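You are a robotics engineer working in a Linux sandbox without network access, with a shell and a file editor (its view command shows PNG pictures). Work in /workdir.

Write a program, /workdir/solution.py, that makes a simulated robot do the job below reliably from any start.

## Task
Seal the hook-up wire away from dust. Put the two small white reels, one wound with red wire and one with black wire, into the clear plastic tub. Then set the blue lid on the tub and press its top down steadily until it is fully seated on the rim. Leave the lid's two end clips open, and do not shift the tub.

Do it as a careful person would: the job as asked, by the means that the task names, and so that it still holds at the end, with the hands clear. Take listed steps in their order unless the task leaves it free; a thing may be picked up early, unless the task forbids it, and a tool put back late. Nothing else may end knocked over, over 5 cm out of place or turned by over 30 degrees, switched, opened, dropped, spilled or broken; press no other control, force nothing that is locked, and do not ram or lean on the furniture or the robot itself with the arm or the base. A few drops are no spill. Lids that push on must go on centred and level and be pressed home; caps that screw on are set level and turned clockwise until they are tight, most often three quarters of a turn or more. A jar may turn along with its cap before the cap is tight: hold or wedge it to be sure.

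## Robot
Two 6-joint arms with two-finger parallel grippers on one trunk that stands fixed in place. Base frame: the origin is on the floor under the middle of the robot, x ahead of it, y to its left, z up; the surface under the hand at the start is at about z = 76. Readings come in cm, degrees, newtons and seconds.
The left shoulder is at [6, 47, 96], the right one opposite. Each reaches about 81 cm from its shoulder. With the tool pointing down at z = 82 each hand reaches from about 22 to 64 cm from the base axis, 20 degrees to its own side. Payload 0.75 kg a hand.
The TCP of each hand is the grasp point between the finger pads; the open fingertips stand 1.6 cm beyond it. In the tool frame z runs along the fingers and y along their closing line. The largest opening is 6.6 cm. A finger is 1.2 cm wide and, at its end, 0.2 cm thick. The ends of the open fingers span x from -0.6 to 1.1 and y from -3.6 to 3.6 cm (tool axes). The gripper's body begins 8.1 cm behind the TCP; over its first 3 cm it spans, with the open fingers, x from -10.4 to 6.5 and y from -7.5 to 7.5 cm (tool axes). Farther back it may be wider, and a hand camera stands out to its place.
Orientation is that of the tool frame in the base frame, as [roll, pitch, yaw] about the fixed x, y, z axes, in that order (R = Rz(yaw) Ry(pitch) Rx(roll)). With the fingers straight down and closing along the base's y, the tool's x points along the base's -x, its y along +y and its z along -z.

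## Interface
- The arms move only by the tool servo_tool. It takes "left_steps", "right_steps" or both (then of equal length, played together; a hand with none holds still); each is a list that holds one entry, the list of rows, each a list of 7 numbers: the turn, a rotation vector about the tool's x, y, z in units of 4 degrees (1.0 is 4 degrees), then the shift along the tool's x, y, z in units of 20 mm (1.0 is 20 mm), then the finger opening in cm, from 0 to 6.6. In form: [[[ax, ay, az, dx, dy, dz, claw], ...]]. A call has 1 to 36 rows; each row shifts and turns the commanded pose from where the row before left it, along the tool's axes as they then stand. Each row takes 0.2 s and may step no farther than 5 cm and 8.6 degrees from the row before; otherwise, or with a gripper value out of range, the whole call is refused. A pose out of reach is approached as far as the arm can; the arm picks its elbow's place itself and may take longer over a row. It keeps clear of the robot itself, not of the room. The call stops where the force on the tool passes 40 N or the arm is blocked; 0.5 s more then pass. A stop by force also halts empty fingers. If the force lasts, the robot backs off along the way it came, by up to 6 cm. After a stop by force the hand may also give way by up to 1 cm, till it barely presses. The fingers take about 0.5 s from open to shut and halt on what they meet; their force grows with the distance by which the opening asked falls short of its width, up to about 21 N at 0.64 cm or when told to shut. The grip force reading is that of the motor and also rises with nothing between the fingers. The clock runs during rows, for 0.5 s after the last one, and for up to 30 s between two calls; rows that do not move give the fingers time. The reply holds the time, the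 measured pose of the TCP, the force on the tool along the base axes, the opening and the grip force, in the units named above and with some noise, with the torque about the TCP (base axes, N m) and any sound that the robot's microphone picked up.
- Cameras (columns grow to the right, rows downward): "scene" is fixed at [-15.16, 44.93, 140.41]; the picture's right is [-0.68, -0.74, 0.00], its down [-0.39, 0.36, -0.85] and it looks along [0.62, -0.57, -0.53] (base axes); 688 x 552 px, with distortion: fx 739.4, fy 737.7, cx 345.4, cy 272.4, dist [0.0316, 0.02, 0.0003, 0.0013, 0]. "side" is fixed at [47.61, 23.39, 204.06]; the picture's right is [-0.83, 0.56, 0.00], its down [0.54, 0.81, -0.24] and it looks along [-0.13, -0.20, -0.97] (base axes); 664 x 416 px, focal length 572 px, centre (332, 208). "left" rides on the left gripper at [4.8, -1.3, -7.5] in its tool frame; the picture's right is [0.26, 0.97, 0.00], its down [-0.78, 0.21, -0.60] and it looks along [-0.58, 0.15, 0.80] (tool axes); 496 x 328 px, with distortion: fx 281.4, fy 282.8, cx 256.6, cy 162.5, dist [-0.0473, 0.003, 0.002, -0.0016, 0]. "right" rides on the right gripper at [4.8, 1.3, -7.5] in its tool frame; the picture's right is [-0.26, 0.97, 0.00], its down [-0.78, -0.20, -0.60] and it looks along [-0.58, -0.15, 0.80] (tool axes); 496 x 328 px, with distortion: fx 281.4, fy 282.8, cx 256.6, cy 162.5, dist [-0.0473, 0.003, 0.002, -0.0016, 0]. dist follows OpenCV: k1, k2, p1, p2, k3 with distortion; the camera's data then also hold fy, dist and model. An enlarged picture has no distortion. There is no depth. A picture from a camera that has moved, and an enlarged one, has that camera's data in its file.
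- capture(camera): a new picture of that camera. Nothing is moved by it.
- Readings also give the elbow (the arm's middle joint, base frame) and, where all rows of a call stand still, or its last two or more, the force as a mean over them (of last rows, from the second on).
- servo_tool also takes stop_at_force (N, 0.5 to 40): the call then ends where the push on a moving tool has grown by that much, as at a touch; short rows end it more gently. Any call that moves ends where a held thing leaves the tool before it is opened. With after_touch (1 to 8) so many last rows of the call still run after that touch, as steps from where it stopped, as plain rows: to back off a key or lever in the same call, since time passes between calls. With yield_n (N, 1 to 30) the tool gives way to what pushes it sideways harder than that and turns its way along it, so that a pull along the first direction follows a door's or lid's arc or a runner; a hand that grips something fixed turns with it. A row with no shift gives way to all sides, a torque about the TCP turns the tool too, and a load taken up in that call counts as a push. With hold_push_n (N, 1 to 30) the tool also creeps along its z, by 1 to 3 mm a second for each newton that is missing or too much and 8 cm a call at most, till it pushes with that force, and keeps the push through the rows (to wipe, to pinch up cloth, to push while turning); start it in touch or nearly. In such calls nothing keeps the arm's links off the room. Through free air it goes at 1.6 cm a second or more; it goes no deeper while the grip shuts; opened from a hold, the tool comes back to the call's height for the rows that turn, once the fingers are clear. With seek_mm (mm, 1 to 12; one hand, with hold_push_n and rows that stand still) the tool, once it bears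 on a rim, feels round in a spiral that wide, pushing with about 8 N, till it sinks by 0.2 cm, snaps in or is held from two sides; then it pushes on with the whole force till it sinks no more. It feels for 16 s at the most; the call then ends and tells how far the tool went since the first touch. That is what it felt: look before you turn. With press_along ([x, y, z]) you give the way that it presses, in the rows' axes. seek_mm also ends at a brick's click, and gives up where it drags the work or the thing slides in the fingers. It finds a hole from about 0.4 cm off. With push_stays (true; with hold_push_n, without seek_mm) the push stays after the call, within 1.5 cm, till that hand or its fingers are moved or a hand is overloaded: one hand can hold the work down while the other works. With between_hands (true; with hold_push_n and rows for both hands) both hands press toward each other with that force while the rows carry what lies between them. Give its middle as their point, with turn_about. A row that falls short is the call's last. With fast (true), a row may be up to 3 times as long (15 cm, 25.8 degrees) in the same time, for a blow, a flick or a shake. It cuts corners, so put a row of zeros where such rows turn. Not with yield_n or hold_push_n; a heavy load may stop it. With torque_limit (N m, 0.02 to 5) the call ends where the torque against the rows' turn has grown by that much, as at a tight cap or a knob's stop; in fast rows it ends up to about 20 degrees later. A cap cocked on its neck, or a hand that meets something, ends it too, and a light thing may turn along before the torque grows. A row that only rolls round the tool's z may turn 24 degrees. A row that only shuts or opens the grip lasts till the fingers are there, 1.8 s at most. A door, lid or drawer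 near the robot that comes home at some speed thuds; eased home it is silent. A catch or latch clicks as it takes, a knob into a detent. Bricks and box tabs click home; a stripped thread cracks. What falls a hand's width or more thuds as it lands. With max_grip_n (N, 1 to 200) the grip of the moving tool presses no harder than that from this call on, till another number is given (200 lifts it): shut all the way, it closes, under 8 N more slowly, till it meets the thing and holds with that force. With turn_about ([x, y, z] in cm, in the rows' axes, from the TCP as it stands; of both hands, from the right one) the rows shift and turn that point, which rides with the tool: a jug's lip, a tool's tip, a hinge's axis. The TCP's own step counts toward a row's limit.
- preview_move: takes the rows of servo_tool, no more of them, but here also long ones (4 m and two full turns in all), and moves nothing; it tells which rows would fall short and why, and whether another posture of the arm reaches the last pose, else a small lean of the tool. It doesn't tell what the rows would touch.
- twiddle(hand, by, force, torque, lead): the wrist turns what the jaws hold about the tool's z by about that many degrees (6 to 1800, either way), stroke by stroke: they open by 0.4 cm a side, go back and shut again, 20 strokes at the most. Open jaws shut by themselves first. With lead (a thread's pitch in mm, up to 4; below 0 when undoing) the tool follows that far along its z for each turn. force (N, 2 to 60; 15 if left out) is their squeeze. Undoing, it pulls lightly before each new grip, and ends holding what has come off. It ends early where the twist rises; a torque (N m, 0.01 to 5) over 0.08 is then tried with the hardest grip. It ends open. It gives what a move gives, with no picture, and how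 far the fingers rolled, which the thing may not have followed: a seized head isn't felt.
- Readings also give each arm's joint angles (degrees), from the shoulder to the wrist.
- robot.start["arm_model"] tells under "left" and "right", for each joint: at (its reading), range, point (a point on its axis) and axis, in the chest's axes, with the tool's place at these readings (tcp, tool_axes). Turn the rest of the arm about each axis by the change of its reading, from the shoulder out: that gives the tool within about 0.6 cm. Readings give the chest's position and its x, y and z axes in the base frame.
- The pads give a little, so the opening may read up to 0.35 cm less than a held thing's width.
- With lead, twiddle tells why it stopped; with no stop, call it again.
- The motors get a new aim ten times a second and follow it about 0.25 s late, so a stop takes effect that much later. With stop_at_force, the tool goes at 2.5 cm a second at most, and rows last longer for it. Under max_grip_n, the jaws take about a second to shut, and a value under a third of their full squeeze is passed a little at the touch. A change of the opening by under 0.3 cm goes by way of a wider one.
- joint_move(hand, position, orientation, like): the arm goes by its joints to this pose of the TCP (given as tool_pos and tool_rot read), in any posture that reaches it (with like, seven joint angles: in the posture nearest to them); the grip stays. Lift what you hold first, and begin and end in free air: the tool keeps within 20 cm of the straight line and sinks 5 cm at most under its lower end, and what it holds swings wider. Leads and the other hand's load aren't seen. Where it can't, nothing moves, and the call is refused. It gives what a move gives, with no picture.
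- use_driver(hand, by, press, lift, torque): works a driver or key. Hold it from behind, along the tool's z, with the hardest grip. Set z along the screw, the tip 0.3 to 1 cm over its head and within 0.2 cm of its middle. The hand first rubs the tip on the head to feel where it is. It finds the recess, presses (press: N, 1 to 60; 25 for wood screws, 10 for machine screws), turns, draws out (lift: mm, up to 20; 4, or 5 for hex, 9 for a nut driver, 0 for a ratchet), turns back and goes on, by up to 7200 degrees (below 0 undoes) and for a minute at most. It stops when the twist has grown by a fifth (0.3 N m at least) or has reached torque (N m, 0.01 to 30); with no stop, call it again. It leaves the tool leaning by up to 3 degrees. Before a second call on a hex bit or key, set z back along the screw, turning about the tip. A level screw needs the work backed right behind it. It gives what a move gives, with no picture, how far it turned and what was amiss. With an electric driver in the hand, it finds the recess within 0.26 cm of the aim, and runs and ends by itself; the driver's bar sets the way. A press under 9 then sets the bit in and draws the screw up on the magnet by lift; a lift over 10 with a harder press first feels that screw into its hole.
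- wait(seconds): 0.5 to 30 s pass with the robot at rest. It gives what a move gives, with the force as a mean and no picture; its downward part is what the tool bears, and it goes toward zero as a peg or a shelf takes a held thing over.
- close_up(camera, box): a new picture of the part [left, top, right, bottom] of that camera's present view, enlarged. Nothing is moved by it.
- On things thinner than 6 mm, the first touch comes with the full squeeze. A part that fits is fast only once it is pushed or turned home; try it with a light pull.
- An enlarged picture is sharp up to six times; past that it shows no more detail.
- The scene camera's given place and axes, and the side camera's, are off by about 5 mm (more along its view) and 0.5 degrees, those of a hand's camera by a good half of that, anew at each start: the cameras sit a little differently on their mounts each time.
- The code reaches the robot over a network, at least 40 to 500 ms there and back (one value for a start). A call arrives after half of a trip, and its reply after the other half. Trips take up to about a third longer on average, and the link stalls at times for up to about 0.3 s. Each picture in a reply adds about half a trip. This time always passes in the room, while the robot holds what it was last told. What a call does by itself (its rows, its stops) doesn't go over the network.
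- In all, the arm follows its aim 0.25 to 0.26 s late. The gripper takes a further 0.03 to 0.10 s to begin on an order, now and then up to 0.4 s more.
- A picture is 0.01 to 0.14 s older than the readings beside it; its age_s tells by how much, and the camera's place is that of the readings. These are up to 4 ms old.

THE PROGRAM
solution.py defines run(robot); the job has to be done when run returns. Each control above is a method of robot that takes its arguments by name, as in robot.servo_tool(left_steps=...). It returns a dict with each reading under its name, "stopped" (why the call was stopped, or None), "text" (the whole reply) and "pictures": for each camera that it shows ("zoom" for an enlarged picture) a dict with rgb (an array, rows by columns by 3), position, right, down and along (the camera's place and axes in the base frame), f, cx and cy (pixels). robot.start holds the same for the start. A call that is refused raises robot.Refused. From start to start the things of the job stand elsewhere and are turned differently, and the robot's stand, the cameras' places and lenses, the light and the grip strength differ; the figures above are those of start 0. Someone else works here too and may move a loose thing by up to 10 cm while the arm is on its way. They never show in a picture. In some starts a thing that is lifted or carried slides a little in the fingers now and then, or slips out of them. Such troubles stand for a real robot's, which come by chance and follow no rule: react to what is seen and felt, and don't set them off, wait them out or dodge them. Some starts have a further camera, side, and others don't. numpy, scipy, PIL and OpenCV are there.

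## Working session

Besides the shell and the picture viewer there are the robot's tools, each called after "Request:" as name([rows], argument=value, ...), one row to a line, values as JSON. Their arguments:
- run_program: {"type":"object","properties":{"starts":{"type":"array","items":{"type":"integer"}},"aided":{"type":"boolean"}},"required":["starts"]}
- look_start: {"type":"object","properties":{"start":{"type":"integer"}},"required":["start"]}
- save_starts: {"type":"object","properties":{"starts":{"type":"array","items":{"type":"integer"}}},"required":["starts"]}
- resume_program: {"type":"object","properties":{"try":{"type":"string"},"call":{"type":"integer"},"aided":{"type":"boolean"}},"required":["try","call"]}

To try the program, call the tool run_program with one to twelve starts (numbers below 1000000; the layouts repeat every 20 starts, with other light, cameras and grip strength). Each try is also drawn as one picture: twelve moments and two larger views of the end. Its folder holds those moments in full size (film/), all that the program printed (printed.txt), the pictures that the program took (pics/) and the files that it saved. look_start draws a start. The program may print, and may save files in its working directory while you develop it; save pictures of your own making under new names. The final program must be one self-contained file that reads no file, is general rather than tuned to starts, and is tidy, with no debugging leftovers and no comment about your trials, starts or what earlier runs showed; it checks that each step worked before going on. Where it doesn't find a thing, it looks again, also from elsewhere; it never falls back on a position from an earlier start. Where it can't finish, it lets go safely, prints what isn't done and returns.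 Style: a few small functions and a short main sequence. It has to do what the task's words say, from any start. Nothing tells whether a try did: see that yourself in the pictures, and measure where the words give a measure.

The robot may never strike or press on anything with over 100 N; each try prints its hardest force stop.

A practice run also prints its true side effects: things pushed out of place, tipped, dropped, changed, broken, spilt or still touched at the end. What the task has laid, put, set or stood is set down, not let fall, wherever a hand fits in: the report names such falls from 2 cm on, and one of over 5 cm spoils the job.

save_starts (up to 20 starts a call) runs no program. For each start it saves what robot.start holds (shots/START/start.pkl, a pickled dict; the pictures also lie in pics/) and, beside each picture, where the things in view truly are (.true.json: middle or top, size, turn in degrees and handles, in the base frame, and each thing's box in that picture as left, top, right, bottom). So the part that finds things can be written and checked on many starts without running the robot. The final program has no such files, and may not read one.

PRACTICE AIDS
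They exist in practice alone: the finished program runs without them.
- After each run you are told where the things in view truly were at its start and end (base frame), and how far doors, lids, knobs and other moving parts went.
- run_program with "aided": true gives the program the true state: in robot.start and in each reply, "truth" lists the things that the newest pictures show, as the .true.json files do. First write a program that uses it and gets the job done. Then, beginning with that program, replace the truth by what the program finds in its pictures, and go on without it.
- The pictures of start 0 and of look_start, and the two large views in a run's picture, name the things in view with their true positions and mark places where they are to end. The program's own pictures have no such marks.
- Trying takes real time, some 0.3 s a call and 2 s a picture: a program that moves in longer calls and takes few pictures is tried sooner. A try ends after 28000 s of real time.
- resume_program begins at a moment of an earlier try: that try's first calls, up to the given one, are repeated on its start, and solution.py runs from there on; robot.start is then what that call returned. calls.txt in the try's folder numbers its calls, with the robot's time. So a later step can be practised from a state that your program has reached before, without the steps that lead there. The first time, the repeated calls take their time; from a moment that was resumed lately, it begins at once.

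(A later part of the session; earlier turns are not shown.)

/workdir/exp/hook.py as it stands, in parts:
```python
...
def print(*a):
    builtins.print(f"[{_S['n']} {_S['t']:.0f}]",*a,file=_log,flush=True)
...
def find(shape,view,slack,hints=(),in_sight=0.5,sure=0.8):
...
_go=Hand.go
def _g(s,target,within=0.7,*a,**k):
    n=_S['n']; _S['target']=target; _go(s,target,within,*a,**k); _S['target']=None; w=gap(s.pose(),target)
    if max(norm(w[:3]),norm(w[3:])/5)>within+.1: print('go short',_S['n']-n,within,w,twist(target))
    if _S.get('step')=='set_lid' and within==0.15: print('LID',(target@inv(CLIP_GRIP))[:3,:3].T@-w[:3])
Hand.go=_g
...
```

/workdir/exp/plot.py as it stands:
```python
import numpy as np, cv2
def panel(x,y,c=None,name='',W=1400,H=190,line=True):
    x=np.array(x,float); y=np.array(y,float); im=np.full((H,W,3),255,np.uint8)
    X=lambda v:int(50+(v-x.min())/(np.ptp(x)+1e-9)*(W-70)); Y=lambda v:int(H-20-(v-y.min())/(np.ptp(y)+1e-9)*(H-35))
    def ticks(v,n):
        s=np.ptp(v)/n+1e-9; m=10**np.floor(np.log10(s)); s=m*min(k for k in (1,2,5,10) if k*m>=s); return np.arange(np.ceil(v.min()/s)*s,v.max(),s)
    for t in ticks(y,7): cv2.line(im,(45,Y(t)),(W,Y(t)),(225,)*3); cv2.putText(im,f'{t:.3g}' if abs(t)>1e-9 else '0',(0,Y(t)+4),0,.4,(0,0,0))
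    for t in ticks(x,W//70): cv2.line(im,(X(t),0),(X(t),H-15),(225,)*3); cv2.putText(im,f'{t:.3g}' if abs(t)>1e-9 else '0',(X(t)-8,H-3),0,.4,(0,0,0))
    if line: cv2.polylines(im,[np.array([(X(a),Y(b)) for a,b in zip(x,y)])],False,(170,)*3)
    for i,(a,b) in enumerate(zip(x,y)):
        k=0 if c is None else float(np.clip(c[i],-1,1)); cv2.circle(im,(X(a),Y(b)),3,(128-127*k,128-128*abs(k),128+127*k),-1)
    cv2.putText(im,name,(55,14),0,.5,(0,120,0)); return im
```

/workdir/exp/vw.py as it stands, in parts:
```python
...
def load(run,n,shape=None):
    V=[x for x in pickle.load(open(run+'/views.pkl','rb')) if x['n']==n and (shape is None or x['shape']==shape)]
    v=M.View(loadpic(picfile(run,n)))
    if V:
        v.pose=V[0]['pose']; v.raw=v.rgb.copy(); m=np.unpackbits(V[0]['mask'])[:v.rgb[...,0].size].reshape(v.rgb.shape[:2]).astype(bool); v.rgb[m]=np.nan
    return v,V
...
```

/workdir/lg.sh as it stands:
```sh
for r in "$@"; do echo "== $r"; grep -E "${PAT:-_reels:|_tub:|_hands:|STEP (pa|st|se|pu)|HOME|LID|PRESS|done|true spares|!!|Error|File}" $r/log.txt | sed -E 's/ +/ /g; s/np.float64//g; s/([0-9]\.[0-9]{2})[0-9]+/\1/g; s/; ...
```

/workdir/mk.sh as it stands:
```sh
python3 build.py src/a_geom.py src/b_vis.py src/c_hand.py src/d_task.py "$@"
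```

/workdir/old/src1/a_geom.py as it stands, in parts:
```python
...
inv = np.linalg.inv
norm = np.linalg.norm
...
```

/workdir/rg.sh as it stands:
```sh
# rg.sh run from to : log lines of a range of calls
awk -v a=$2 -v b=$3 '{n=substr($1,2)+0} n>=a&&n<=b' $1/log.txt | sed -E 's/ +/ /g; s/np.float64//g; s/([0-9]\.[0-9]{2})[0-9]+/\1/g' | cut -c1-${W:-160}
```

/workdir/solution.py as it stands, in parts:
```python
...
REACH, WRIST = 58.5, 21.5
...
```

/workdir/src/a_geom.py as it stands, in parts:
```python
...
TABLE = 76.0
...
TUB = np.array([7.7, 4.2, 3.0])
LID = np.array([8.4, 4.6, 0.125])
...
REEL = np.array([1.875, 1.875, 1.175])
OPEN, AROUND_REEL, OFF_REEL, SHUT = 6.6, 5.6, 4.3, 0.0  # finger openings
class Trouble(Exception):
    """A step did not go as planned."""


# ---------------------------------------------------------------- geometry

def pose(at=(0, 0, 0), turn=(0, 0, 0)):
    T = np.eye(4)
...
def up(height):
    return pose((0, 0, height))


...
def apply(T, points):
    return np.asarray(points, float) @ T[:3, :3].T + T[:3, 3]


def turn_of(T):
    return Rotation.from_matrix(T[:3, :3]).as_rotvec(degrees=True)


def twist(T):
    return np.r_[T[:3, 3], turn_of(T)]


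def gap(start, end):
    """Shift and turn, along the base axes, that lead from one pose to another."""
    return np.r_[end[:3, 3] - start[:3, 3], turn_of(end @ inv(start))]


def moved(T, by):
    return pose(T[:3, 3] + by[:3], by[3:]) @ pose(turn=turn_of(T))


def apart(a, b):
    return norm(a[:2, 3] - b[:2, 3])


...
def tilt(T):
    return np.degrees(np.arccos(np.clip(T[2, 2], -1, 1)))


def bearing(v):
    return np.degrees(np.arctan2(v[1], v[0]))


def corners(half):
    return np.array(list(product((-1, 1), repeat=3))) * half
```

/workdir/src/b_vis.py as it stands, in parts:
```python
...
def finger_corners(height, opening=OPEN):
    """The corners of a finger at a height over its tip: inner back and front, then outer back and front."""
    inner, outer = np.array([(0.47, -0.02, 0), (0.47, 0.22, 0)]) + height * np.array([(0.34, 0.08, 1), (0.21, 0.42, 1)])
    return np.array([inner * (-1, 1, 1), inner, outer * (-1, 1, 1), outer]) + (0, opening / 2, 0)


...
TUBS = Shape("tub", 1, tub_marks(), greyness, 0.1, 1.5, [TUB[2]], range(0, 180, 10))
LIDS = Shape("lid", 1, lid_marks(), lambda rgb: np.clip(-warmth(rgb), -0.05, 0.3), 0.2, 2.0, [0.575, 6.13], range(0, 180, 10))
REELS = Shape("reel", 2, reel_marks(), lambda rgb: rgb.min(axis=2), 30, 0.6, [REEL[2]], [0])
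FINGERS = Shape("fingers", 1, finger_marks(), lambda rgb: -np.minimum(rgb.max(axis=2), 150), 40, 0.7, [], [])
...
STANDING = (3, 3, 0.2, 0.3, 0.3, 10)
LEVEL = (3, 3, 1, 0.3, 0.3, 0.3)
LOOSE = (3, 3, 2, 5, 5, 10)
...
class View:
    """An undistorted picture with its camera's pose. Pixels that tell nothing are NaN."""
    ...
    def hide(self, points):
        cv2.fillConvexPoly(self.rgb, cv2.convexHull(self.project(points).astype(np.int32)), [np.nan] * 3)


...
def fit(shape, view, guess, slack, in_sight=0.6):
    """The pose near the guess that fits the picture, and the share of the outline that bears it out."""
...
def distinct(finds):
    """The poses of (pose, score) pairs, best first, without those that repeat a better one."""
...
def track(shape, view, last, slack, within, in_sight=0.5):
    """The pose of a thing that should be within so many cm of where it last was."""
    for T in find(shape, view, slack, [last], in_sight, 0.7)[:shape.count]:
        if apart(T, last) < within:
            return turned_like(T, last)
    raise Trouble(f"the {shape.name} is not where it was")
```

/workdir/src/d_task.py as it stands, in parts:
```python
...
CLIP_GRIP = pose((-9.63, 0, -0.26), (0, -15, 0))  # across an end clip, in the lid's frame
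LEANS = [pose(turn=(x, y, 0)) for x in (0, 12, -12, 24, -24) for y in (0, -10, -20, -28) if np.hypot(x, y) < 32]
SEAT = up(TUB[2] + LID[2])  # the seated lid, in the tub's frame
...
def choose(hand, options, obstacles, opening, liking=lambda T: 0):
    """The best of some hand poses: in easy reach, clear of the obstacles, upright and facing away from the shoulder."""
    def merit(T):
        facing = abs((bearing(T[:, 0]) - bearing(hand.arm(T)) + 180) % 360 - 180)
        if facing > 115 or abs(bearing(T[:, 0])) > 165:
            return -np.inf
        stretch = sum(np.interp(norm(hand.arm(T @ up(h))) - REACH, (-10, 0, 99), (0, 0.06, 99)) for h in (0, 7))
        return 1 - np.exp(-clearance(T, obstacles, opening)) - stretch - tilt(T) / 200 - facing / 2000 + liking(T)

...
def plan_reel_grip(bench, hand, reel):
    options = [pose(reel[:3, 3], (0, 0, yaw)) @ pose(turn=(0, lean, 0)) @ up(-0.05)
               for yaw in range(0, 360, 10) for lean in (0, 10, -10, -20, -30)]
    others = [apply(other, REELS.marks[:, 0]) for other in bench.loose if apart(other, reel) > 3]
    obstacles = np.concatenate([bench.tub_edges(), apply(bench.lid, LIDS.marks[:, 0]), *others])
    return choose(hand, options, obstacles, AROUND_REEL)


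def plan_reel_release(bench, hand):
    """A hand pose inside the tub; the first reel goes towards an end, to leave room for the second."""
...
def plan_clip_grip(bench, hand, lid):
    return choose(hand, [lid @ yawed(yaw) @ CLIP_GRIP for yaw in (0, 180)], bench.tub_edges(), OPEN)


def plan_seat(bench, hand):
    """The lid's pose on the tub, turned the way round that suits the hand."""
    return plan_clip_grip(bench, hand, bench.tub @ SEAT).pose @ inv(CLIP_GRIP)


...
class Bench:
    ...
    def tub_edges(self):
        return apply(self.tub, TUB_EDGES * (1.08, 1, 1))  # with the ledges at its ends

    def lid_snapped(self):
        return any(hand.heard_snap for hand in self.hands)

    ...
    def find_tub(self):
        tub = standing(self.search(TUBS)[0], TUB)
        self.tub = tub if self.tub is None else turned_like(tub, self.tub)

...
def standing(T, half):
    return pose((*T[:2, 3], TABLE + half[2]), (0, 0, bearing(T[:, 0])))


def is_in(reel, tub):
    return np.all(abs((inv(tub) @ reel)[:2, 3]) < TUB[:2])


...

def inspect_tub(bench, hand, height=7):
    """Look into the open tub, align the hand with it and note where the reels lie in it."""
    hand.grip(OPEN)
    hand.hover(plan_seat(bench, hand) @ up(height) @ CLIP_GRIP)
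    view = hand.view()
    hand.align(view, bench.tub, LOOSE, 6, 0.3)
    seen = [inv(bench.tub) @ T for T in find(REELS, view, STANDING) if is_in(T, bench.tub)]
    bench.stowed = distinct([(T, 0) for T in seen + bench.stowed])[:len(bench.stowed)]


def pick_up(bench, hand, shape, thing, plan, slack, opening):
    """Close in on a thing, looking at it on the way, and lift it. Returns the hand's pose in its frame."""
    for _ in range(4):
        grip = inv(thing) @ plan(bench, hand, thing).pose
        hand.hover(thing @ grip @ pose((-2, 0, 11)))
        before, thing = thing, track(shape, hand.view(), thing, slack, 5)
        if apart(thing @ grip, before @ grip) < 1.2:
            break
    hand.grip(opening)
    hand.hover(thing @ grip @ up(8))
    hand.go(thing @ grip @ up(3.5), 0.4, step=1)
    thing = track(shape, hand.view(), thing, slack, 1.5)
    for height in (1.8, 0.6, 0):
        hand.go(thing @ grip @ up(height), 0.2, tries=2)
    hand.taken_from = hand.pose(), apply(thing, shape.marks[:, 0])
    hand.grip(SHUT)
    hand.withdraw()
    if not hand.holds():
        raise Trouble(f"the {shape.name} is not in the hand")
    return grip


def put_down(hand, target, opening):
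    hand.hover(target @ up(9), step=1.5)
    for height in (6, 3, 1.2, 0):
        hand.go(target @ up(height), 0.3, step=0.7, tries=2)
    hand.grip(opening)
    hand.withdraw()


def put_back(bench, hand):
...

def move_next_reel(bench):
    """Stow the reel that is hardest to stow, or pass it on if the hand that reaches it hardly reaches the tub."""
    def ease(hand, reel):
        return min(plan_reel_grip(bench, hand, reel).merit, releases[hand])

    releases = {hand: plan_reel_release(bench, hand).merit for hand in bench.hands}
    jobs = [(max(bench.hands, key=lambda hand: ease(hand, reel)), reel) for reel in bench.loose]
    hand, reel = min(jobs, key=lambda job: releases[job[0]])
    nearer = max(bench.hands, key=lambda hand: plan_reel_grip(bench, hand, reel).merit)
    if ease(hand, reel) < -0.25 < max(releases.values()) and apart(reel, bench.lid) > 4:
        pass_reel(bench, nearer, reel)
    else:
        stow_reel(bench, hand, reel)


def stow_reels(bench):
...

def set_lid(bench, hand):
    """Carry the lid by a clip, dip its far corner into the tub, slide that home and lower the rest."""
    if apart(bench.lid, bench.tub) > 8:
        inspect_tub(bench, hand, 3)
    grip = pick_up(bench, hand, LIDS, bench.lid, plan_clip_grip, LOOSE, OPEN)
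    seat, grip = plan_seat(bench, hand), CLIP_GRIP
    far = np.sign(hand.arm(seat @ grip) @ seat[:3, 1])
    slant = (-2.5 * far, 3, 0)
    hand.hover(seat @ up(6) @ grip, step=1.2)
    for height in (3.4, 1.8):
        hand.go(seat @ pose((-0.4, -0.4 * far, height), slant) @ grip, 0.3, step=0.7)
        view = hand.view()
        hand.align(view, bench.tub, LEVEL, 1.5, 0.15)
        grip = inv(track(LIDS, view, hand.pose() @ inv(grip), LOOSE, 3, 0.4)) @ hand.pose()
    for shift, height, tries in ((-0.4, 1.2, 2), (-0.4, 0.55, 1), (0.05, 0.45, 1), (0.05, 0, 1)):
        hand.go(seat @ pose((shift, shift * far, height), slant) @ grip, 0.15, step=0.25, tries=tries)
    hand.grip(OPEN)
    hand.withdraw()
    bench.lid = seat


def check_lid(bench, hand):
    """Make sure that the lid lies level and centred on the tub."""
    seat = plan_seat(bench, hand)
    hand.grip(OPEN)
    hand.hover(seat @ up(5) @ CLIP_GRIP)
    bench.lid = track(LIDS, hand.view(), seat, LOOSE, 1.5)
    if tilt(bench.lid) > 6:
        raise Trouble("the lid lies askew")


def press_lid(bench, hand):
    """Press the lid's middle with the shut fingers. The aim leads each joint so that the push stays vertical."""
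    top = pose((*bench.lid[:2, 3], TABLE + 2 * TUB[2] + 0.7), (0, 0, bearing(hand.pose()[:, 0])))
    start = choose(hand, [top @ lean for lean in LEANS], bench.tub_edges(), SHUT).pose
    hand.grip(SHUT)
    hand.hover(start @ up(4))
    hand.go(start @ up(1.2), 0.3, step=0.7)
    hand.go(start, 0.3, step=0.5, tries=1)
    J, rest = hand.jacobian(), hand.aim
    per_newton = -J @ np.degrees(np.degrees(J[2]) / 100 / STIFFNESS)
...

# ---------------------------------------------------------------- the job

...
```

```bash
cd /workdir && cat > src/c_hand.py <<'E'
from b_vis import *
# ---------------------------------------------------------------- hands
# A hand's frame lies between its fingertips, with z up the fingers and x the way its camera looks.

TIPS = pose((0.42, 0, 1.55), (0, 180, 0))
WRIST = (0, 0, 21.5)
EASY_REACH, FULL_REACH = 54.5, 58.5  # from shoulder to wrist; a stretched arm's friction reads as a large force
# For each joint: by how much its aim usually leads it when it turns either way, and its stiffness in N m / rad.
PLAY = np.array([[-0.1, -1.9, -0.15, -0.2, -0.35, -0.1], [0.1, 0.3, 0.35, 0.05, 0.05, 0.15]])
STIFFNESS = np.array([43, 265, 227, 10, 37, 10])


def finger_bounds(height, opening):
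    """Half width and half span of the pair of fingers at a height over their tips."""
    return 0.5 + 0.4 * height, opening / 2 + 0.2 + np.minimum(0.5 * height, 2.6)


class Hand:
    def __init__(self, robot, side):
        self.robot, self.side, self.reply = robot, side, robot.start
        self.model = robot.start["arm_model"][side]
        self.chest = np.array(robot.start["chest position"])
        self.shoulder = self.chest + self.model["point"][1]
        self.outward = np.sign(self.shoulder[1])
        self.aim, self.play, self.opening, self.heard_snap = self.reading(), PLAY.copy(), OPEN, False
        self.error = np.zeros(6)  # from where the motors say the hand is to where it is seen to be
        self.mount = None  # the camera's pose in the hand's frame
        self.load = self.origin = self.hold = None  # the shape it holds, where that lay, and the hand's pose on it

    def call(self, control, **arguments):
        reply = getattr(self.robot, control)(**arguments)
        self.heard_snap |= "snap" in reply["text"]
        if control != "capture":
            self.reply = reply
        if reply.get("stopped"):
            self.aim = self.reading()
            raise (ForceStop if "force" in reply["stopped"] else Trouble)(reply["stopped"])
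        return reply

    def read(self, name):
        return self.reply[f"{self.side}_{name}"]

    def reading(self):
        turn = Rotation.from_euler("xyz", self.read("tool_rot"), degrees=True).as_rotvec(degrees=True)
        return pose(self.read("tool_pos"), turn) @ TIPS

    def pose(self):
        return moved(self.reading(), self.error)

    def holds(self):
        return self.opening == SHUT and self.read("opening") > 1

    def arm(self, T):
        """From the shoulder to the wrist of a hand at T."""
        return apply(moved(T, -self.error), WRIST) - self.shoulder

    def eased(self, T, reach=0):
        """A pose in free air, drawn in towards the shoulder where the arm would have to stretch."""
        arm = self.arm(T)
        return pose(arm * (1, 1, 0) * min(0, max(reach, EASY_REACH) / norm(arm) - 1)) @ T

    def over(self, T, height):
        return self.eased(T @ up(height), norm(self.arm(T)))

    def jacobian(self):
        T, columns, tips = pose(self.chest), [], self.reading()[:3, 3]
        for axis, point, zero, angle in zip(*map(self.model.get, ("axis", "point", "at")), self.read("joint angles")):
            if any(axis):
                way = T[:3, :3] @ axis
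                columns.append([*np.radians(np.cross(way, tips - apply(T, point))), *way])
                T = T @ pose(point, np.multiply(axis, angle - zero)) @ inv(pose(point))
        return np.transpose(columns)

    def lag(self):
        """By how much each joint trails its aim."""
        J = self.jacobian()
        spread = (J * np.ptp(PLAY, axis=0) ** 2).T
        return spread @ solve(J @ spread + 0.007 * np.eye(6), gap(self.reading(), self.aim))

    def send(self, *aims, step=2.5):
        """Move the arm's aim in straight lines through some poses, by so many cm a row."""
        path = [twist(self.aim)]
        for end in map(twist, aims):
            way = end - path[-1]
            path += list(np.linspace(path[-1], end, int(max(norm(way[:3]), norm(way[3:]) / 3) / step) + 2)[1:])
        tools = [pose(p[:3], p[3:]) @ inv(TIPS) for p in path]
        steps = [twist(inv(a) @ b) for a, b in zip(tools, tools[1:])]
        rows = [np.r_[s[3:] / 4, s[:3] / 2, self.opening].tolist() for s in steps]
        for k in range(0, len(rows), 36):
            self.call("servo_tool", **{f"{self.side}_steps": [rows[k:k + 36]]})

    def approach(self, target, step):
        """Send the aim ahead of a pose by as much as each joint's friction takes, and learn how much that was."""
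        now, J = self.reading(), self.jacobian()
        need = solve(J, gap(now, target))
        turning, edge = abs(need) > 0.2, ((need > 0).astype(int), range(6))
        lead = gap(now, self.aim) + J @ (turning * (self.play[edge] - self.lag()))
        self.send(moved(now, lead), moved(target, lead), step=step)
        if norm(gap(now, target)) < 15:
            self.play[edge] += 0.6 * turning * (self.lag() - self.play[edge])

    def go(self, target, within=0.8, step=2.5, tries=3):
        for _ in range(tries):
            way = gap(self.pose(), target)
            distance = max(norm(way[:3]), norm(way[3:]) / 4)
            if distance < within:
                return
            with suppress(ForceStop):
                self.approach(moved(target, -self.error), min(step, 0.5 + distance / 3))
        if norm(gap(self.pose(), target)[:3]) > within + 1:
            raise Trouble(f"the {self.side} hand did not get where it was sent")

    def withdraw(self):
        """Back out along the fingers until the hand is well above the tub's rim."""
        T = self.pose()
        if T[2, 3] < TABLE + 9:
            self.go(self.over(T, (TABLE + 11 - T[2, 3]) / T[2, 2]), step=1)

    def park(self, x=28, y=36, yaw=-50):
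        self.withdraw()
        self.go(pose((x, y * self.outward, TABLE + 26), (0, 0, yaw * self.outward)), 2.5)

    def grip(self, opening):
        if opening != self.opening:
            self.opening = opening
            with suppress(ForceStop):
                self.send(self.aim)

    def view(self):
        """A picture from the hand's camera, without the fingers. The first one tells how the camera sits."""
        view = View(self.call("capture", camera=self.side)["pictures"][self.side])
        if self.mount is None:
            self.mount = inv(fit(FINGERS, view, self.reading(), [0.3] * 6)[0]) @ view.pose
        view.pose = self.pose() @ self.mount
        finger = np.concatenate([finger_corners(height, self.read("opening")) for height in (0, 6)])
        for side in (1, -1):
            view.hide(apply(self.pose(), finger * (1, side, 1)))
        return view

    def view_load(self):
        """A picture that also tells how the load now lies in the fingers."""
        view = self.view()
        self.hold = inv(track(self.load, view, self.pose() @ inv(self.hold), LOOSE, 3, 0.4)) @ self.pose()
        return view

    def align(self, view, tub, slack, within, in_sight):
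        """Learn the hand's error from where its camera sees the tub."""
        seen = track(TUBS, view, tub, slack, within, in_sight)
        error = gap(self.reading(), tub @ inv(seen) @ self.pose())
        if norm(error[:3]) > 4 or norm(error[3:]) > 12:
            raise Trouble("the tub is not where it was")
        self.error, view.pose = error, tub @ inv(seen) @ view.pose

E
python3 - <<'E'
s=open('/workdir/src/a_geom.py').read()
s=s.replace('''    """A step did not go as planned."""
''','''    """A step did not go as planned."""


class ForceStop(Trouble):
    """A move ended at the force limit."""
''')
open('/workdir/src/a_geom.py','w').write(s)
s=open('/workdir/src/b_vis.py').read()
s=s.replace("LOOSE = ","SLIDING = (3, 3, 0.04, 0.1, 0.1, 0.3)\nLOOSE = ")
open('/workdir/src/b_vis.py','w').write(s)
s=open('/workdir/src/d_task.py').read()
s=s.replace('''        stretch = sum(np.interp(norm(hand.arm(T @ up(h))) - REACH, (-10, 0, 99), (0, 0.06, 99)) for h in (0, 7))
''','''        stretch = np.interp(norm(hand.arm(T)), (46, EASY_REACH, FULL_REACH, 160), (0, 0.1, 0.5, 100))
''')
a=s.index('def inspect_tub'); b=s.index('def move_next_reel')
s=s[:a]+'''def inspect_tub(bench, hand, height=7):
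    """Look into the open tub, align the hand with it and note where the reels lie in it."""
    hand.grip(OPEN)
    hand.go(hand.eased(plan_seat(bench, hand) @ up(height) @ CLIP_GRIP))
    view = hand.view()
    hand.align(view, bench.tub, LOOSE, 6, 0.3)
    seen = [inv(bench.tub) @ T for T in find(REELS, view, STANDING) if is_in(T, bench.tub)]
    bench.stowed = distinct([(T, 0) for T in seen + bench.stowed])[:len(bench.stowed)]


def pick_up(bench, hand, shape, thing, plan, slack, opening):
    """Close in on a thing, looking at it on the way, and lift it."""
    for _ in range(4):
        hold = inv(thing) @ plan(bench, hand, thing).pose
        hand.go(hand.eased(thing @ hold @ pose((-2, 0, 11))))
        before, thing = thing, track(shape, hand.view(), thing, slack, 5)
        if apart(thing @ hold, before @ hold) < 1.2:
            break
    hand.grip(opening)
    hand.go(hand.over(thing @ hold, 8))
    hand.go(thing @ hold @ up(3.5), 0.4, step=1)
    thing = track(shape, hand.view(), thing, slack, 1.5)
    for height in (1.8, 0.6, 0):
        hand.go(thing @ hold @ up(height), 0.2, tries=2)
    hand.load, hand.origin, hand.hold = shape, thing, hold
    hand.grip(SHUT)
    hand.go(hand.eased(up(TABLE + 12 - thing[2, 3]) @ hand.pose(), norm(hand.arm(hand.pose()))), step=1)
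    if not hand.holds():
        raise Trouble(f"the {shape.name} is not in the hand")
    hand.view_load()
    if tilt(inv(hold) @ hand.hold) > 16 and shape is LIDS:
        raise Trouble(f"the {shape.name} hangs askew in the hand")


def put_down(hand, target, opening):
    """Lower the hand towards a pose until its load is as low as the pose's origin, and let go."""
    hand.go(hand.over(target, 9), step=1.5)
    for height in (6, 3, 1.2, 0):
        hand.go(hand.over(target, height), 0.3, step=0.7, tries=2)
    hand.grip(opening)
    hand.withdraw()


def put_back(bench, hand):
    """Set the load down where it came from, or beside that if the tub has come too near."""
    def room(T):
        return cdist(apply(T, hand.load.marks[:, 0]), bench.tub_edges()).min()

    spot, needed = up(0.4) @ hand.origin, min(3, room(hand.origin) - 1)
    hand.withdraw()
    hand.go(hand.eased(up(TABLE + 12 - spot[2, 3]) @ spot @ hand.hold), step=1.5)
    with suppress(Trouble):
        bench.find_tub()
    while room(spot) < needed:
        spot[1, 3] += hand.outward
    put_down(hand, spot @ hand.hold, AROUND_REEL)


def clear_hands(bench):
    for hand in bench.hands:
        if hand.holds():
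            put_back(bench, hand)
        hand.park()
        hand.grip(OPEN)


# ---------------------------------------------------------------- the reels

def set_reel(hand, release, floor, opening):
    """Let go of the reel at a planned hand pose, raised or lowered to suit how the reel hangs."""
    reel = release @ inv(hand.hold)
    lowest = reel[2, 3] - REEL[2] * abs(reel[2, 2]) - REEL[0] * norm(reel[:2, 2])
    put_down(hand, up(floor + 0.7 - lowest) @ release, opening)
    return standing(reel, REEL)


def pass_reel(bench, hand, reel):
    """Stand a reel on the lid, where the other hand reaches it."""
    inspect_tub(bench, hand)
    pick_up(bench, hand, REELS, reel, plan_reel_grip, LEVEL, AROUND_REEL)
    set_reel(hand, plan_reel_grip(bench, hand, standing(bench.lid, REEL) @ up(2)).pose, TABLE + 0.55, AROUND_REEL)


def stow_reel(bench, hand, reel):
    inspect_tub(bench, hand)
    release = plan_reel_release(bench, hand).pose
    pick_up(bench, hand, REELS, reel, plan_reel_grip, LEVEL, AROUND_REEL)
    hand.go(hand.eased(pose(bench.tub[:3, 3], turn_of(release)) @ pose((-5, 0, 10.5))), step=1.5)
    view = hand.view_load()
    view.hide(apply(hand.pose() @ inv(hand.hold), corners(REEL)))
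    hand.align(view, bench.tub, LEVEL, 3, 0.25)
    bench.stowed.append(inv(bench.tub) @ set_reel(hand, release, TABLE + 0.2, OFF_REEL))
    inspect_tub(bench, hand)


'''+s[b:]
a=s.index('def set_lid'); b=s.index('# ---------------------------------------------------------------- the job')
s=s[:a]+'''def set_lid(bench, hand):
    """Carry the lid by a clip, swing its far end in between the tub's sides and lay it down just short of home."""
    def slanted(ahead, height, swing):
        return seat @ pose((ahead, 0.56 * swing, height), (0, 4, 3.35 * swing)) @ hand.hold

    if apart(bench.lid, bench.tub) > 8:
        inspect_tub(bench, hand, 3)
    pick_up(bench, hand, LIDS, bench.lid, plan_clip_grip, LOOSE, OPEN)
    seat = plan_seat(bench, hand)
    hand.go(hand.eased(slanted(-0.45, 6.5, 0), FULL_REACH), step=1.2)
    for height in (3.4, 1.8):
        hand.go(slanted(-0.45, height, 0), 0.3, step=0.7)
        hand.align(hand.view_load(), bench.tub, SLIDING, 1.5, 0.15)
    for waypoint in (-0.45, 1.2, -0.35), (-0.45, 0.45, -0.35), (-0.45, 0.4, 0.3), (-0.35, 0.1, 0.05):
        hand.go(slanted(*waypoint), 0.2, step=0.2, tries=2)
    hand.grip(OPEN)
    slide_lid_home(hand, seat)
    hand.withdraw()


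def slide_lid_home(hand, seat):
    """Nudge the lid's end with the open fingers until it drops into the tub."""
    first = lid = track(LIDS, hand.view(), seat, LOOSE, 1.5, 0.4)
    touch = pose(apply(first, (-LID[0] - 0.45, 0, -0.7)), turn_of(hand.pose()))
    for ahead in np.arange(0, 0.9, 0.2):
        print('SLIDE', twist(inv(seat) @ lid), twist(inv(lid) @ hand.pose())[:3])
        if turn_of(inv(seat) @ lid)[1] < max(0.4, turn_of(inv(seat) @ first)[1] - 1):
            return
        hand.go(pose(ahead * seat[:3, 0]) @ touch, 0.1, step=0.2, tries=1)
        lid = track(LIDS, hand.view(), lid, LOOSE, 1.5, 0.4)


def check_lid(bench, hand):
    """Make sure that the lid lies level and centred on the tub."""
    seat = plan_seat(bench, hand)
    hand.grip(OPEN)
    hand.go(hand.eased(seat @ up(5) @ CLIP_GRIP))
    bench.lid = track(LIDS, hand.view(), seat, LOOSE, 1.5)
    if tilt(bench.lid) > 6:
        raise Trouble("the lid lies askew")


def press_lid(bench, hand):
    """Press the lid's middle with the shut fingers. The aim leads each joint so that the push stays vertical."""
    top = pose((*bench.lid[:2, 3], TABLE + 2 * TUB[2] + 0.7), (0, 0, bearing(hand.pose()[:, 0])))
    start = choose(hand, [top @ lean for lean in LEANS], bench.tub_edges(), SHUT).pose
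    hand.grip(SHUT)
    hand.go(hand.over(start, 4))
    hand.go(start @ up(1.2), 0.3, step=0.7)
    hand.go(start, 0.3, step=0.5, tries=1)
    J, rest = hand.jacobian(), hand.aim
    per_newton = -J @ np.degrees(np.degrees(J[2]) / 100 / STIFFNESS)
    with suppress(ForceStop):
        for force in (10, 17, 24):
            hand.send(moved(rest, force * per_newton), step=0.2)
            hand.send(*[hand.aim] * 10)
            print('PRESS', force, hand.read('wrist_force'), twist(inv(top) @ hand.pose())[:3])
            if bench.lid_snapped() and force > 15:
                break
        hand.send(moved(rest, -22 * per_newton), step=0.4)
    hand.withdraw()
    if not bench.lid_snapped():
        raise Trouble("the lid did not snap home")


def close_tub(bench):
    stow_reels(bench)
    hand = max(bench.hands, key=lambda hand: min(plan_clip_grip(bench, hand, T).merit for T in (bench.lid @ up(0.5), bench.tub @ SEAT)))
    if not bench.lid_snapped():
        set_lid(bench, hand)
    check_lid(bench, hand)
    press_lid(bench, hand)
    check_lid(bench, hand)


'''+s[b:]
open('/workdir/src/d_task.py','w').write(s)
s=open('/workdir/exp/hook.py').read()
s=s.replace("within==0.15: print('LID',(target@inv(CLIP_GRIP))[:3,:3].T@-w[:3])","k.get('step')==0.2 and within==.2: print('lid',_S['n']-n,(target@inv(s.hold))[:3,:3].T@-w[:3],-w[5])").replace("within=0.7","within=0.8")
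open('/workdir/exp/hook.py','w').write(s)
E
sed -i 's/|LID|/|SLIDE|/' lg.sh;  OMP_NUM_THREADS=1 python3 exp/p1.py
```

```text
0 | r PASS | l pick m0.92 t0 put m0.41 4.0,0.0 t24 c0.9 a55 | l pick m0.90 t0 put m0.31 -2.0,-0.7 t0 c1.3 a57 r1.6
1 | r pick m0.83 t20 put m0.22 -4.5,1.3 t26 c0.7 a56 | l pick m0.98 t0 put m0.22 2.0,1.3 t26 c0.7 a54 r0.6
2 | r PASS | l pick m0.86 t0 put m0.50 -4.5,0.0 t24 c0.9 a54 | l pick m0.99 t0 put m0.59 1.5,0.7 t10 c1.5 a53 r1.6
3 | r PASS | l pick m0.92 t0 put m0.50 -4.5,0.0 t24 c0.9 a53 | l pick m0.88 t10 put m0.61 1.5,0.0 t0 c1.8 a55 r1.6
4 | r pick m0.93 t0 put m0.29 -4.5,1.3 t26 c0.7 a56 | r pick m0.57 t30 put m0.40 1.5,1.3 t20 c1.1 a55 r1.6
5 | l pick m0.62 t30 put m0.41 4.5,1.3 t26 c0.7 a54 | l pick m0.89 t0 put m0.44 -0.5,0.7 t16 c1.1 a53 r1.0
6 | r PASS | l pick m0.92 t0 put m0.49 4.5,0.0 t24 c0.9 a54 | l pick m0.96 t0 put m0.58 -1.5,0.7 t10 c1.5 a54 r1.6
7 | r PASS | l pick m0.92 t0 put m0.29 -4.5,-1.3 t26 c0.7 a56 | l pick m0.93 t0 put m0.40 0.5,-0.7 t16 c1.1 a55 r1.0
8 | l pick m0.65 t30 put m0.48 -4.5,-0.0 t24 c0.9 a55 | l pick m0.96 t0 put m0.60 1.5,-0.7 t10 c1.5 a53 r1.6
9 | l pick m0.31 t30 put m0.49 4.5,-0.0 t24 c0.9 a55 | l pick m0.96 t0 put m0.58 -1.5,0.7 t10 c1.5 a54 r1.6
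10 | r PASS | l pick m0.92 t0 put m0.19 -4.5,-1.3 t26 c0.7 a57 | l pick m0.98 t0 put m0.30 0.5,-0.7 t16 c1.1 a56 r1.0
11 | r pick m0.83 t0 put m0.52 3.0,0.0 t12 c1.5 a55 | l PASS | r pick m0.92 t0 put m0.40 -2.5,0.7 t0 c0.8 a54 r1.1
12 | r PASS | l pick m0.92 t0 put m0.49 4.5,0.0 t24 c0.9 a54 | l pick m0.82 t20 put m0.58 -1.5,0.7 t10 c1.5 a54 r1.6
13 | l pick m0.42 t30 put m0.43 4.5,1.3 t26 c0.7 a54 | l pick m0.85 t10 put m0.55 -1.5,0.7 t10 c1.5 a55 r1.7
14 | l PASS | r pick m0.91 t0 put m0.15 4.5,-1.3 t26 c0.7 a57 | r pick m0.81 t10 put m0.29 -1.5,-1.3 t20 c1.1 a56 r1.6
15 | r PASS | l pick m0.87 t0 put m0.57 3.0,0.0 t12 c1.5 a53 | l pick m0.95 t0 put m0.46 -3.0,0.0 t12 c1.5 a55 r1.0
16 | r PASS | l pick m0.91 t0 put m0.57 -3.0,0.0 t12 c1.5 a54 | l pick m0.90 t0 put m0.44 3.0,-0.7 t16 c1.0 a53 r1.0
17 | r PASS | l pick m0.92 t0 put m0.49 4.5,0.0 t24 c0.9 a54 | l pick m0.85 t0 put m0.58 -1.5,0.7 t10 c1.5 a54 r1.6
18 | l pick m0.42 t30 put m0.41 4.0,0.0 t24 c0.9 a55 | l pick m0.84 t0 put m0.35 -2.0,0.0 t10 c1.0 a55 r1.6
19 | l PASS | r pick m0.74 t20 put m0.44 4.0,0.0 t24 c0.9 a55 | r pick m0.92 t0 put m0.44 -1.5,0.0 t10 c1.0 a55 r1.1
```

```bash
cd /workdir && python3 - <<'E'
s=open('/workdir/src/c_hand.py').read()
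s=s.replace('''[rows[k:k + 36]]})

''','''[rows[k:k + 36]]})
        self.aim = aims[-1]

''')
s=s.replace('''        if opening != self.opening:
            self.opening = opening
            with suppress(ForceStop):
                self.send(self.aim)
''','''        tries, self.opening = 3 * (opening != self.opening), opening
        for _ in range(tries):
            with suppress(ForceStop):
                return self.send(self.aim)
''')
open('/workdir/src/c_hand.py','w').write(s)
E
sed -i 's/-LID\[0\] - 0.45/-LID[0] - 0.38/' src/d_task.py; sh mk.sh exp/hook.py
```

```text
(no output)
```

Request:
run_program(starts=[0,8,14], aided=true)

```text
start 0: the program ran to its end; ended at 393 s after 183 calls; force stops 0; side effects: none; picture: runs/015_start0/film.png
truly, at the start (base frame, cm): red wire reel middle [45.7, -16.0, 77.2], turned -177.0 degrees; spares tub middle [46.2, 3.7, 79.0], turned -75.0 degrees; black wire reel middle [47.9, 18.9, 77.2], turned -9.0 degrees; right lid clip middle [32.0, -4.5, 76.7], turned to 99.9 degrees (shut 0.0, open 100.0); tub lid middle [32.0, 5.0, 76.3], turned -90.0 degrees; left lid clip middle [32.0, 14.5, 76.7], turned to 99.9 degrees (shut 0.0, open 100.0); sponge middle [57.5, 2.5, 76.9]; transmitter bind button middle [62.4, 15.7, 80.2], slid to -0.0 (shut 0.0, open 0.2); steel parts dish middle [62.5, -34.0, 78.1], turned -90.0 degrees; red arming switch middle [63.6, 27.9, 81.4], turned to -22.0 degrees (shut -22.0, open 22.0); green power board middle [70.0, 0.0, 76.2], turned -84.0 degrees
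truly, at the end (base frame, cm): red wire reel middle [48.6, 7.1, 77.4], turned -118.0 degrees; spares tub middle [49.0, 5.6, 79.0], turned -57.0 degrees; black wire reel middle [51.5, 1.7, 77.4], turned 100.0 degrees; right lid clip middle [22.0, 26.7, 76.7], turned to 99.9 degrees (shut 0.0, open 100.0); fourth motor middle [55.5, 42.8, 83.4], turned to 0.0 degrees (shut 0.0, open 360.0); tub lid middle [22.5, 17.2, 76.3], turned 93.0 degrees; left lid clip middle [23.1, 7.8, 76.7], turned to 99.9 degrees (shut 0.0, open 100.0); red arming switch middle [63.6, 27.9, 81.4], turned to -22.0 degrees (shut -22.0, open 22.0); steel parts dish middle [62.5, -34.0, 78.1], turned -90.0 degrees
truly, parts that move: right lid clip turns from 0 (shut) to 100 (open) degrees: 99.9 at the start, 99.9 to 100 on the way, 99.9 at the end; left lid clip turns from 0 (shut) to 100 (open) degrees: 99.9 at the start, 97.6 to 99.9 on the way, 99.9 at the end; transmitter bind button slides from 0 (shut) to 2 (open) mm: -0 at the start, -0 to -0 on the way, -0 at the end; red arming switch turns from -22 (shut) to 22 (open) degrees: -22 at the start, -22 to -22 on the way, -22 at the end; yaw stick turns from -26 (shut) to 26 (open) degrees: 0 at the start, 0 to 0 on the way, 0 at the end; flux remover spray trigger turns from 0 (shut) to 20 (open) degrees: -0 at the start, -0 to -0 on the way, -0 at the end; fourth motor turns from 0 (shut) to 360 (open) degrees: 0 at the start, 0 to 0 on the way, 0 at the end; throttle stick turns from -26 (shut) to 26 (open) degrees: -26 at the start, -26 to -26 on the way, -26 at the end

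start 8: the program ran to its end; ended at 547 s after 311 calls; force stops 10, the hardest at 40 N; side effects: none; picture: runs/015_start8/film.png
truly, at the start (base frame, cm): red wire reel middle [68.3, 44.4, 77.2], turned -48.0 degrees; spares tub middle [61.3, 59.5, 79.0], turned 134.0 degrees; black wire reel middle [45.3, 76.2, 77.2], turned 83.0 degrees; tub lid middle [47.4, 54.4, 76.3], turned -45.0 degrees; left lid clip middle [40.7, 61.2, 76.7], turned to 99.9 degrees (shut 0.0, open 100.0); right lid clip middle [54.1, 47.7, 76.7], turned to 99.9 degrees (shut 0.0, open 100.0)
truly, at the end (base frame, cm): red wire reel middle [64.0, 55.1, 77.4], turned -21.0 degrees; spares tub middle [61.3, 59.5, 79.0], turned 134.0 degrees; black wire reel middle [61.2, 60.8, 77.4], turned 89.0 degrees; tub lid middle [47.5, 55.2, 76.3], turned -39.0 degrees; left lid clip middle [40.2, 61.2, 76.7], turned to 100.0 degrees (shut 0.0, open 100.0); right lid clip middle [54.9, 49.3, 76.7], turned to 100.0 degrees (shut 0.0, open 100.0)
truly, parts that move: left lid clip turns from 0 (shut) to 100 (open) degrees: 99.9 at the start, 96.4 to 100 on the way, 100 at the end; right lid clip turns from 0 (shut) to 100 (open) degrees: 99.9 at the start, 99.9 to 100 on the way, 100 at the end; transmitter bind button slides from 0 (shut) to 2 (open) mm: -0 at the start, -0 to -0 on the way, -0 at the end; yaw stick turns from -26 (shut) to 26 (open) degrees: 0 at the start, 0 to 0 on the way, 0 at the end; transmitter power switch turns from -22 (shut) to 22 (open) degrees: -22 at the start, -22 to -22 on the way, -22 at the end; red arming switch turns from -22 (shut) to 22 (open) degrees: -22 at the start, -22 to -22 on the way, -22 at the end; throttle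 stick turns from -26 (shut) to 26 (open) degrees: -26 at the start, -26 to -26 on the way, -26 at the end; fourth motor turns from 0 (shut) to 360 (open) degrees: 0 at the start, 0 to 0 on the way, 0 at the end

start 14: the program ran to its end; ended at 462 s after 214 calls; force stops 1, the hardest at 40 N; side effects: tub clip left is still touched; picture: runs/015_start14/film.png
truly, at the start (base frame, cm): red wire reel middle [41.0, -15.6, 77.2], turned -107.0 degrees; spares tub middle [52.0, -6.2, 79.0], turned 96.0 degrees; black wire reel middle [51.4, 16.8, 77.2], turned 146.0 degrees; right lid clip middle [37.0, -9.5, 76.7], turned to 99.9 degrees (shut 0.0, open 100.0); left lid clip middle [37.0, 9.5, 76.7], turned to 99.9 degrees (shut 0.0, open 100.0); tub lid middle [37.0, 0.0, 76.3], turned -90.0 degrees; sponge middle [62.5, -2.5, 76.9]
truly, at the end (base frame, cm): red wire reel middle [53.9, -7.6, 77.4], turned -145.0 degrees; spares tub middle [51.8, -6.1, 79.0], turned 95.0 degrees; black wire reel middle [52.7, -0.5, 77.4], turned 147.0 degrees; left lid clip middle [28.2, -10.7, 88.6], turned to 98.2 degrees (shut 0.0, open 100.0); tub lid middle [33.1, -18.0, 85.1], turned -56.0 degrees; right lid clip middle [38.2, -25.4, 82.1], turned to 100.0 degrees (shut 0.0, open 100.0); fourth propeller nut middle [60.5, 37.8, 86.9], turned -90.0 degrees; sponge middle [62.5, -2.5, 76.9]; fourth motor middle [60.5, 37.8, 83.4], turned to 0.0 degrees (shut 0.0, open 360.0)
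truly, parts that move: right lid clip turns from 0 (shut) to 100 (open) degrees: 99.9 at the start, 98.3 to 100 on the way, 100 at the end; left lid clip turns from 0 (shut) to 100 (open) degrees: 99.9 at the start, 97.8 to 100 on the way, 98.2 at the end; fourth motor turns from 0 (shut) to 360 (open) degrees: 0 at the start, 0 to 0 on the way, 0 at the end; transmitter bind button slides from 0 (shut) to 2 (open) mm: -0 at the start, -0 to -0 on the way, -0 at the end; yaw stick turns from -26 (shut) to 26 (open) degrees: 0 at the start, 0 to 0 on the way, 0 at the end; red arming switch turns from -22 (shut) to 22 (open) degrees: -22 at the start, -22 to -22 on the way, -22 at the end; transmitter power switch turns from -22 (shut) to 22 (open) degrees: -22 at the start, -22 to -22 on the way, -22 at the end; throttle stick turns from -26 (shut) to 26 (open) degrees: -26 at the start, -26 to -26 on the way, -26 at the end
```

```bash
cd /workdir && sh lg.sh runs/015_*
```

```text
== runs/015_start0
[0 0] true spares tub [ 46.2 3.7 79. -75. 0. ]
[5 6] STEP pass_reel right
[20 40] !! ['stopped in row 13 (right hand): the held thing left the tool'] [4.5, 7.3, 2.1]
[20 40] stow_reels: stopped in row 13 (right hand): the held thing left the tool
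[25 45] STEP stow_reel left
[57 107] STEP stow_reel left
[94 172] STEP set_lid left
[116 230] close_tub: the left hand did not get where it was sent
[116 230] STEP put_back left
[122 251] close_tub: the left hand did not get where it was sent
[122 251] STEP put_back left
[126 264] close_tub: the left hand did not get where it was sent
[126 264] STEP put_back left
[131 270] close_tub: the left hand did not get where it was sent
[131 270] STEP put_back left
[137 277] close_tub: the left hand did not get where it was sent
[137 277] STEP put_back left
[142 285] true spares tub [ 46.8 3.9 79. -71. 0. ]
[143 287] true spares tub [ 47. 4. 79. -70. 0.]
[143 287] close_tub: the left hand did not get where it was sent
[143 287] STEP put_back left
[144 290] true spares tub [ 48.9 5.6 79. -58. 0. ]
[145 291] !! ['stopped in row 3 (left hand): the held thing left the tool'] [-11.2, 26.7, -2.1]
[145 291] close_tub: stopped in row 3 (left hand): the held thing left the tool
[151 299] STEP set_lid left
[172 350] close_tub: the left hand did not get where it was sent
[172 350] Not done: the lid is not seated on the tub.
[172 350] STEP put_back left
[177 367] clear_hands: the left hand did not get where it was sent
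[177 367] STEP put_back left
[180 384] !! ['stopped in row 16 (left hand): the held thing left the tool'] [4.9, -10.9, 1.5]
[180 384] clear_hands: stopped in row 16 (left hand): the held thing left the tool
== runs/015_start14
[0 0] true spares tub [52. -6.2 79. 96. 0. ]
[5 6] STEP pass_reel left
[35 59] STEP stow_reel right
[69 122] STEP stow_reel right
[105 182] STEP set_lid right
[121 219] !! ['stopped in row 17 (right hand): the held thing left the tool'] [16.4, 7.4, 3.4]
[121 219] close_tub: stopped in row 17 (right hand): the held thing left the tool
[126 225] STEP set_lid left
[139 252] true spares tub [51.8 -6.1 79. 95. 0. ]
[147 274] !! ['stopped in row 2 (left hand): the force on the tool passed its limit at 40 N '] [14.2, -18.2, 0.1]
[149 277] close_tub: the left hand did not get where it was sent
[149 277] STEP put_back left
[155 299] close_tub: the left hand did not get where it was sent
[155 299] STEP put_back left
[161 327] close_tub: the left hand did not get where it was sent
[161 327] STEP put_back left
[167 349] close_tub: the left hand did not get where it was sent
[167 349] STEP put_back left
[171 354] close_tub: the left hand did not get where it was sent
[171 354] STEP put_back left
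[174 359] !! ['stopped in row 4 (left hand): the held thing left the tool'] [-0.9, -13.9, 1.8]
[174 359] close_tub: stopped in row 4 (left hand): the held thing left the tool
[184 377] STEP set_lid right
[204 421] close_tub: the right hand did not get where it was sent
[204 421] Not done: the lid is not seated on the tub.
[204 421] STEP put_back right
[208 431] clear_hands: the right hand did not get where it was sent
[208 431] STEP put_back right
[211 446] clear_hands: the right hand did not get where it was sent
[211 446] STEP put_back right
[214 462] clear_hands: the right hand did not get where it was sent
[214 462] Not done: the hands are not clear.
== runs/015_start8
[0 0] true spares tub [ 61.3 59.5 79. 134. 0. ]
[5 4] STEP stow_reel left
[41 62] STEP stow_reel left
[78 117] STEP set_lid left
[91 144] !! ['stopped in row 12 (left hand): the held thing left the tool'] [3.2, 1.9, 7.2]
[91 144] close_tub: stopped in row 12 (left hand): the held thing left the tool
[97 151] STEP set_lid left
[112 177] !! ['stopped in row 12 (left hand): the held thing left the tool'] [2.2, 1.8, 6.1]
[112 177] close_tub: stopped in row 12 (left hand): the held thing left the tool
[118 184] STEP set_lid left
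[137 226] !! ['stopped in row 6 (left hand): the force on the tool passed its limit at 40 N '] [-33.8, 0.0, -13.5]
[138 227] !! ['stopped in row 1 (left hand): the force on the tool passed its limit at 40 N '] [-3.9, -0.4, -4.3]
[139 228] !! ['stopped in row 3 (left hand): the force on the tool passed its limit at 40 N '] [23.7, 1.3, 1.7]
[139 228] close_tub: the left hand did not get where it was sent
[139 228] STEP put_back left
[158 260] STEP set_lid left
[174 288] !! ['stopped in row 12 (left hand): the held thing left the tool'] [1.9, 1.2, 6.5]
[174 288] close_tub: stopped in row 12 (left hand): the held thing left the tool
[181 295] STEP set_lid left
[205 343] !! ['stopped in row 1 (left hand): the force on the tool passed its limit at 40 N '] [-36.1, -0.1, -0.7]
[206 345] !! ['stopped in row 2 (left hand): the force on the tool passed its limit at 40 N '] [29.0, -0.3, -1.9]
[206 345] close_tub: the left hand did not get where it was sent
[206 345] STEP put_back left
[224 377] STEP set_lid left
[246 424] !! ['stopped in row 1 (left hand): the force on the tool passed its limit at 40 N '] [31.2, -0.2, -0.7]
[247 426] !! ['stopped in row 6 (left hand): the force on the tool passed its limit at 40 N '] [11.0, 0.0, 3.6]
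[247 426] close_tub: the left hand did not get where it was sent
[247 426] STEP put_back left
[268 463] STEP set_lid left
[291 509] !! ['stopped in row 1 (left hand): the force on the tool passed its limit at 40 N '] [-31.4, 0.4, 0.1]
[292 509] !! ['stopped in row 1 (left hand): the force on the tool passed its limit at 40 N '] [-27.5, 0.0, -14.1]
[292 509] close_tub: the left hand did not get where it was sent
[292 509] STEP put_back left
[293 510] !! ['stopped in row 1 (left hand): the force on the tool passed its limit at 40 N '] [-26.8, 1.5, -5.3]
[296 521] close_tub: the left hand did not get where it was sent
[296 521] Not done: the lid is not seated on the tub.
[296 521] STEP put_back left
```

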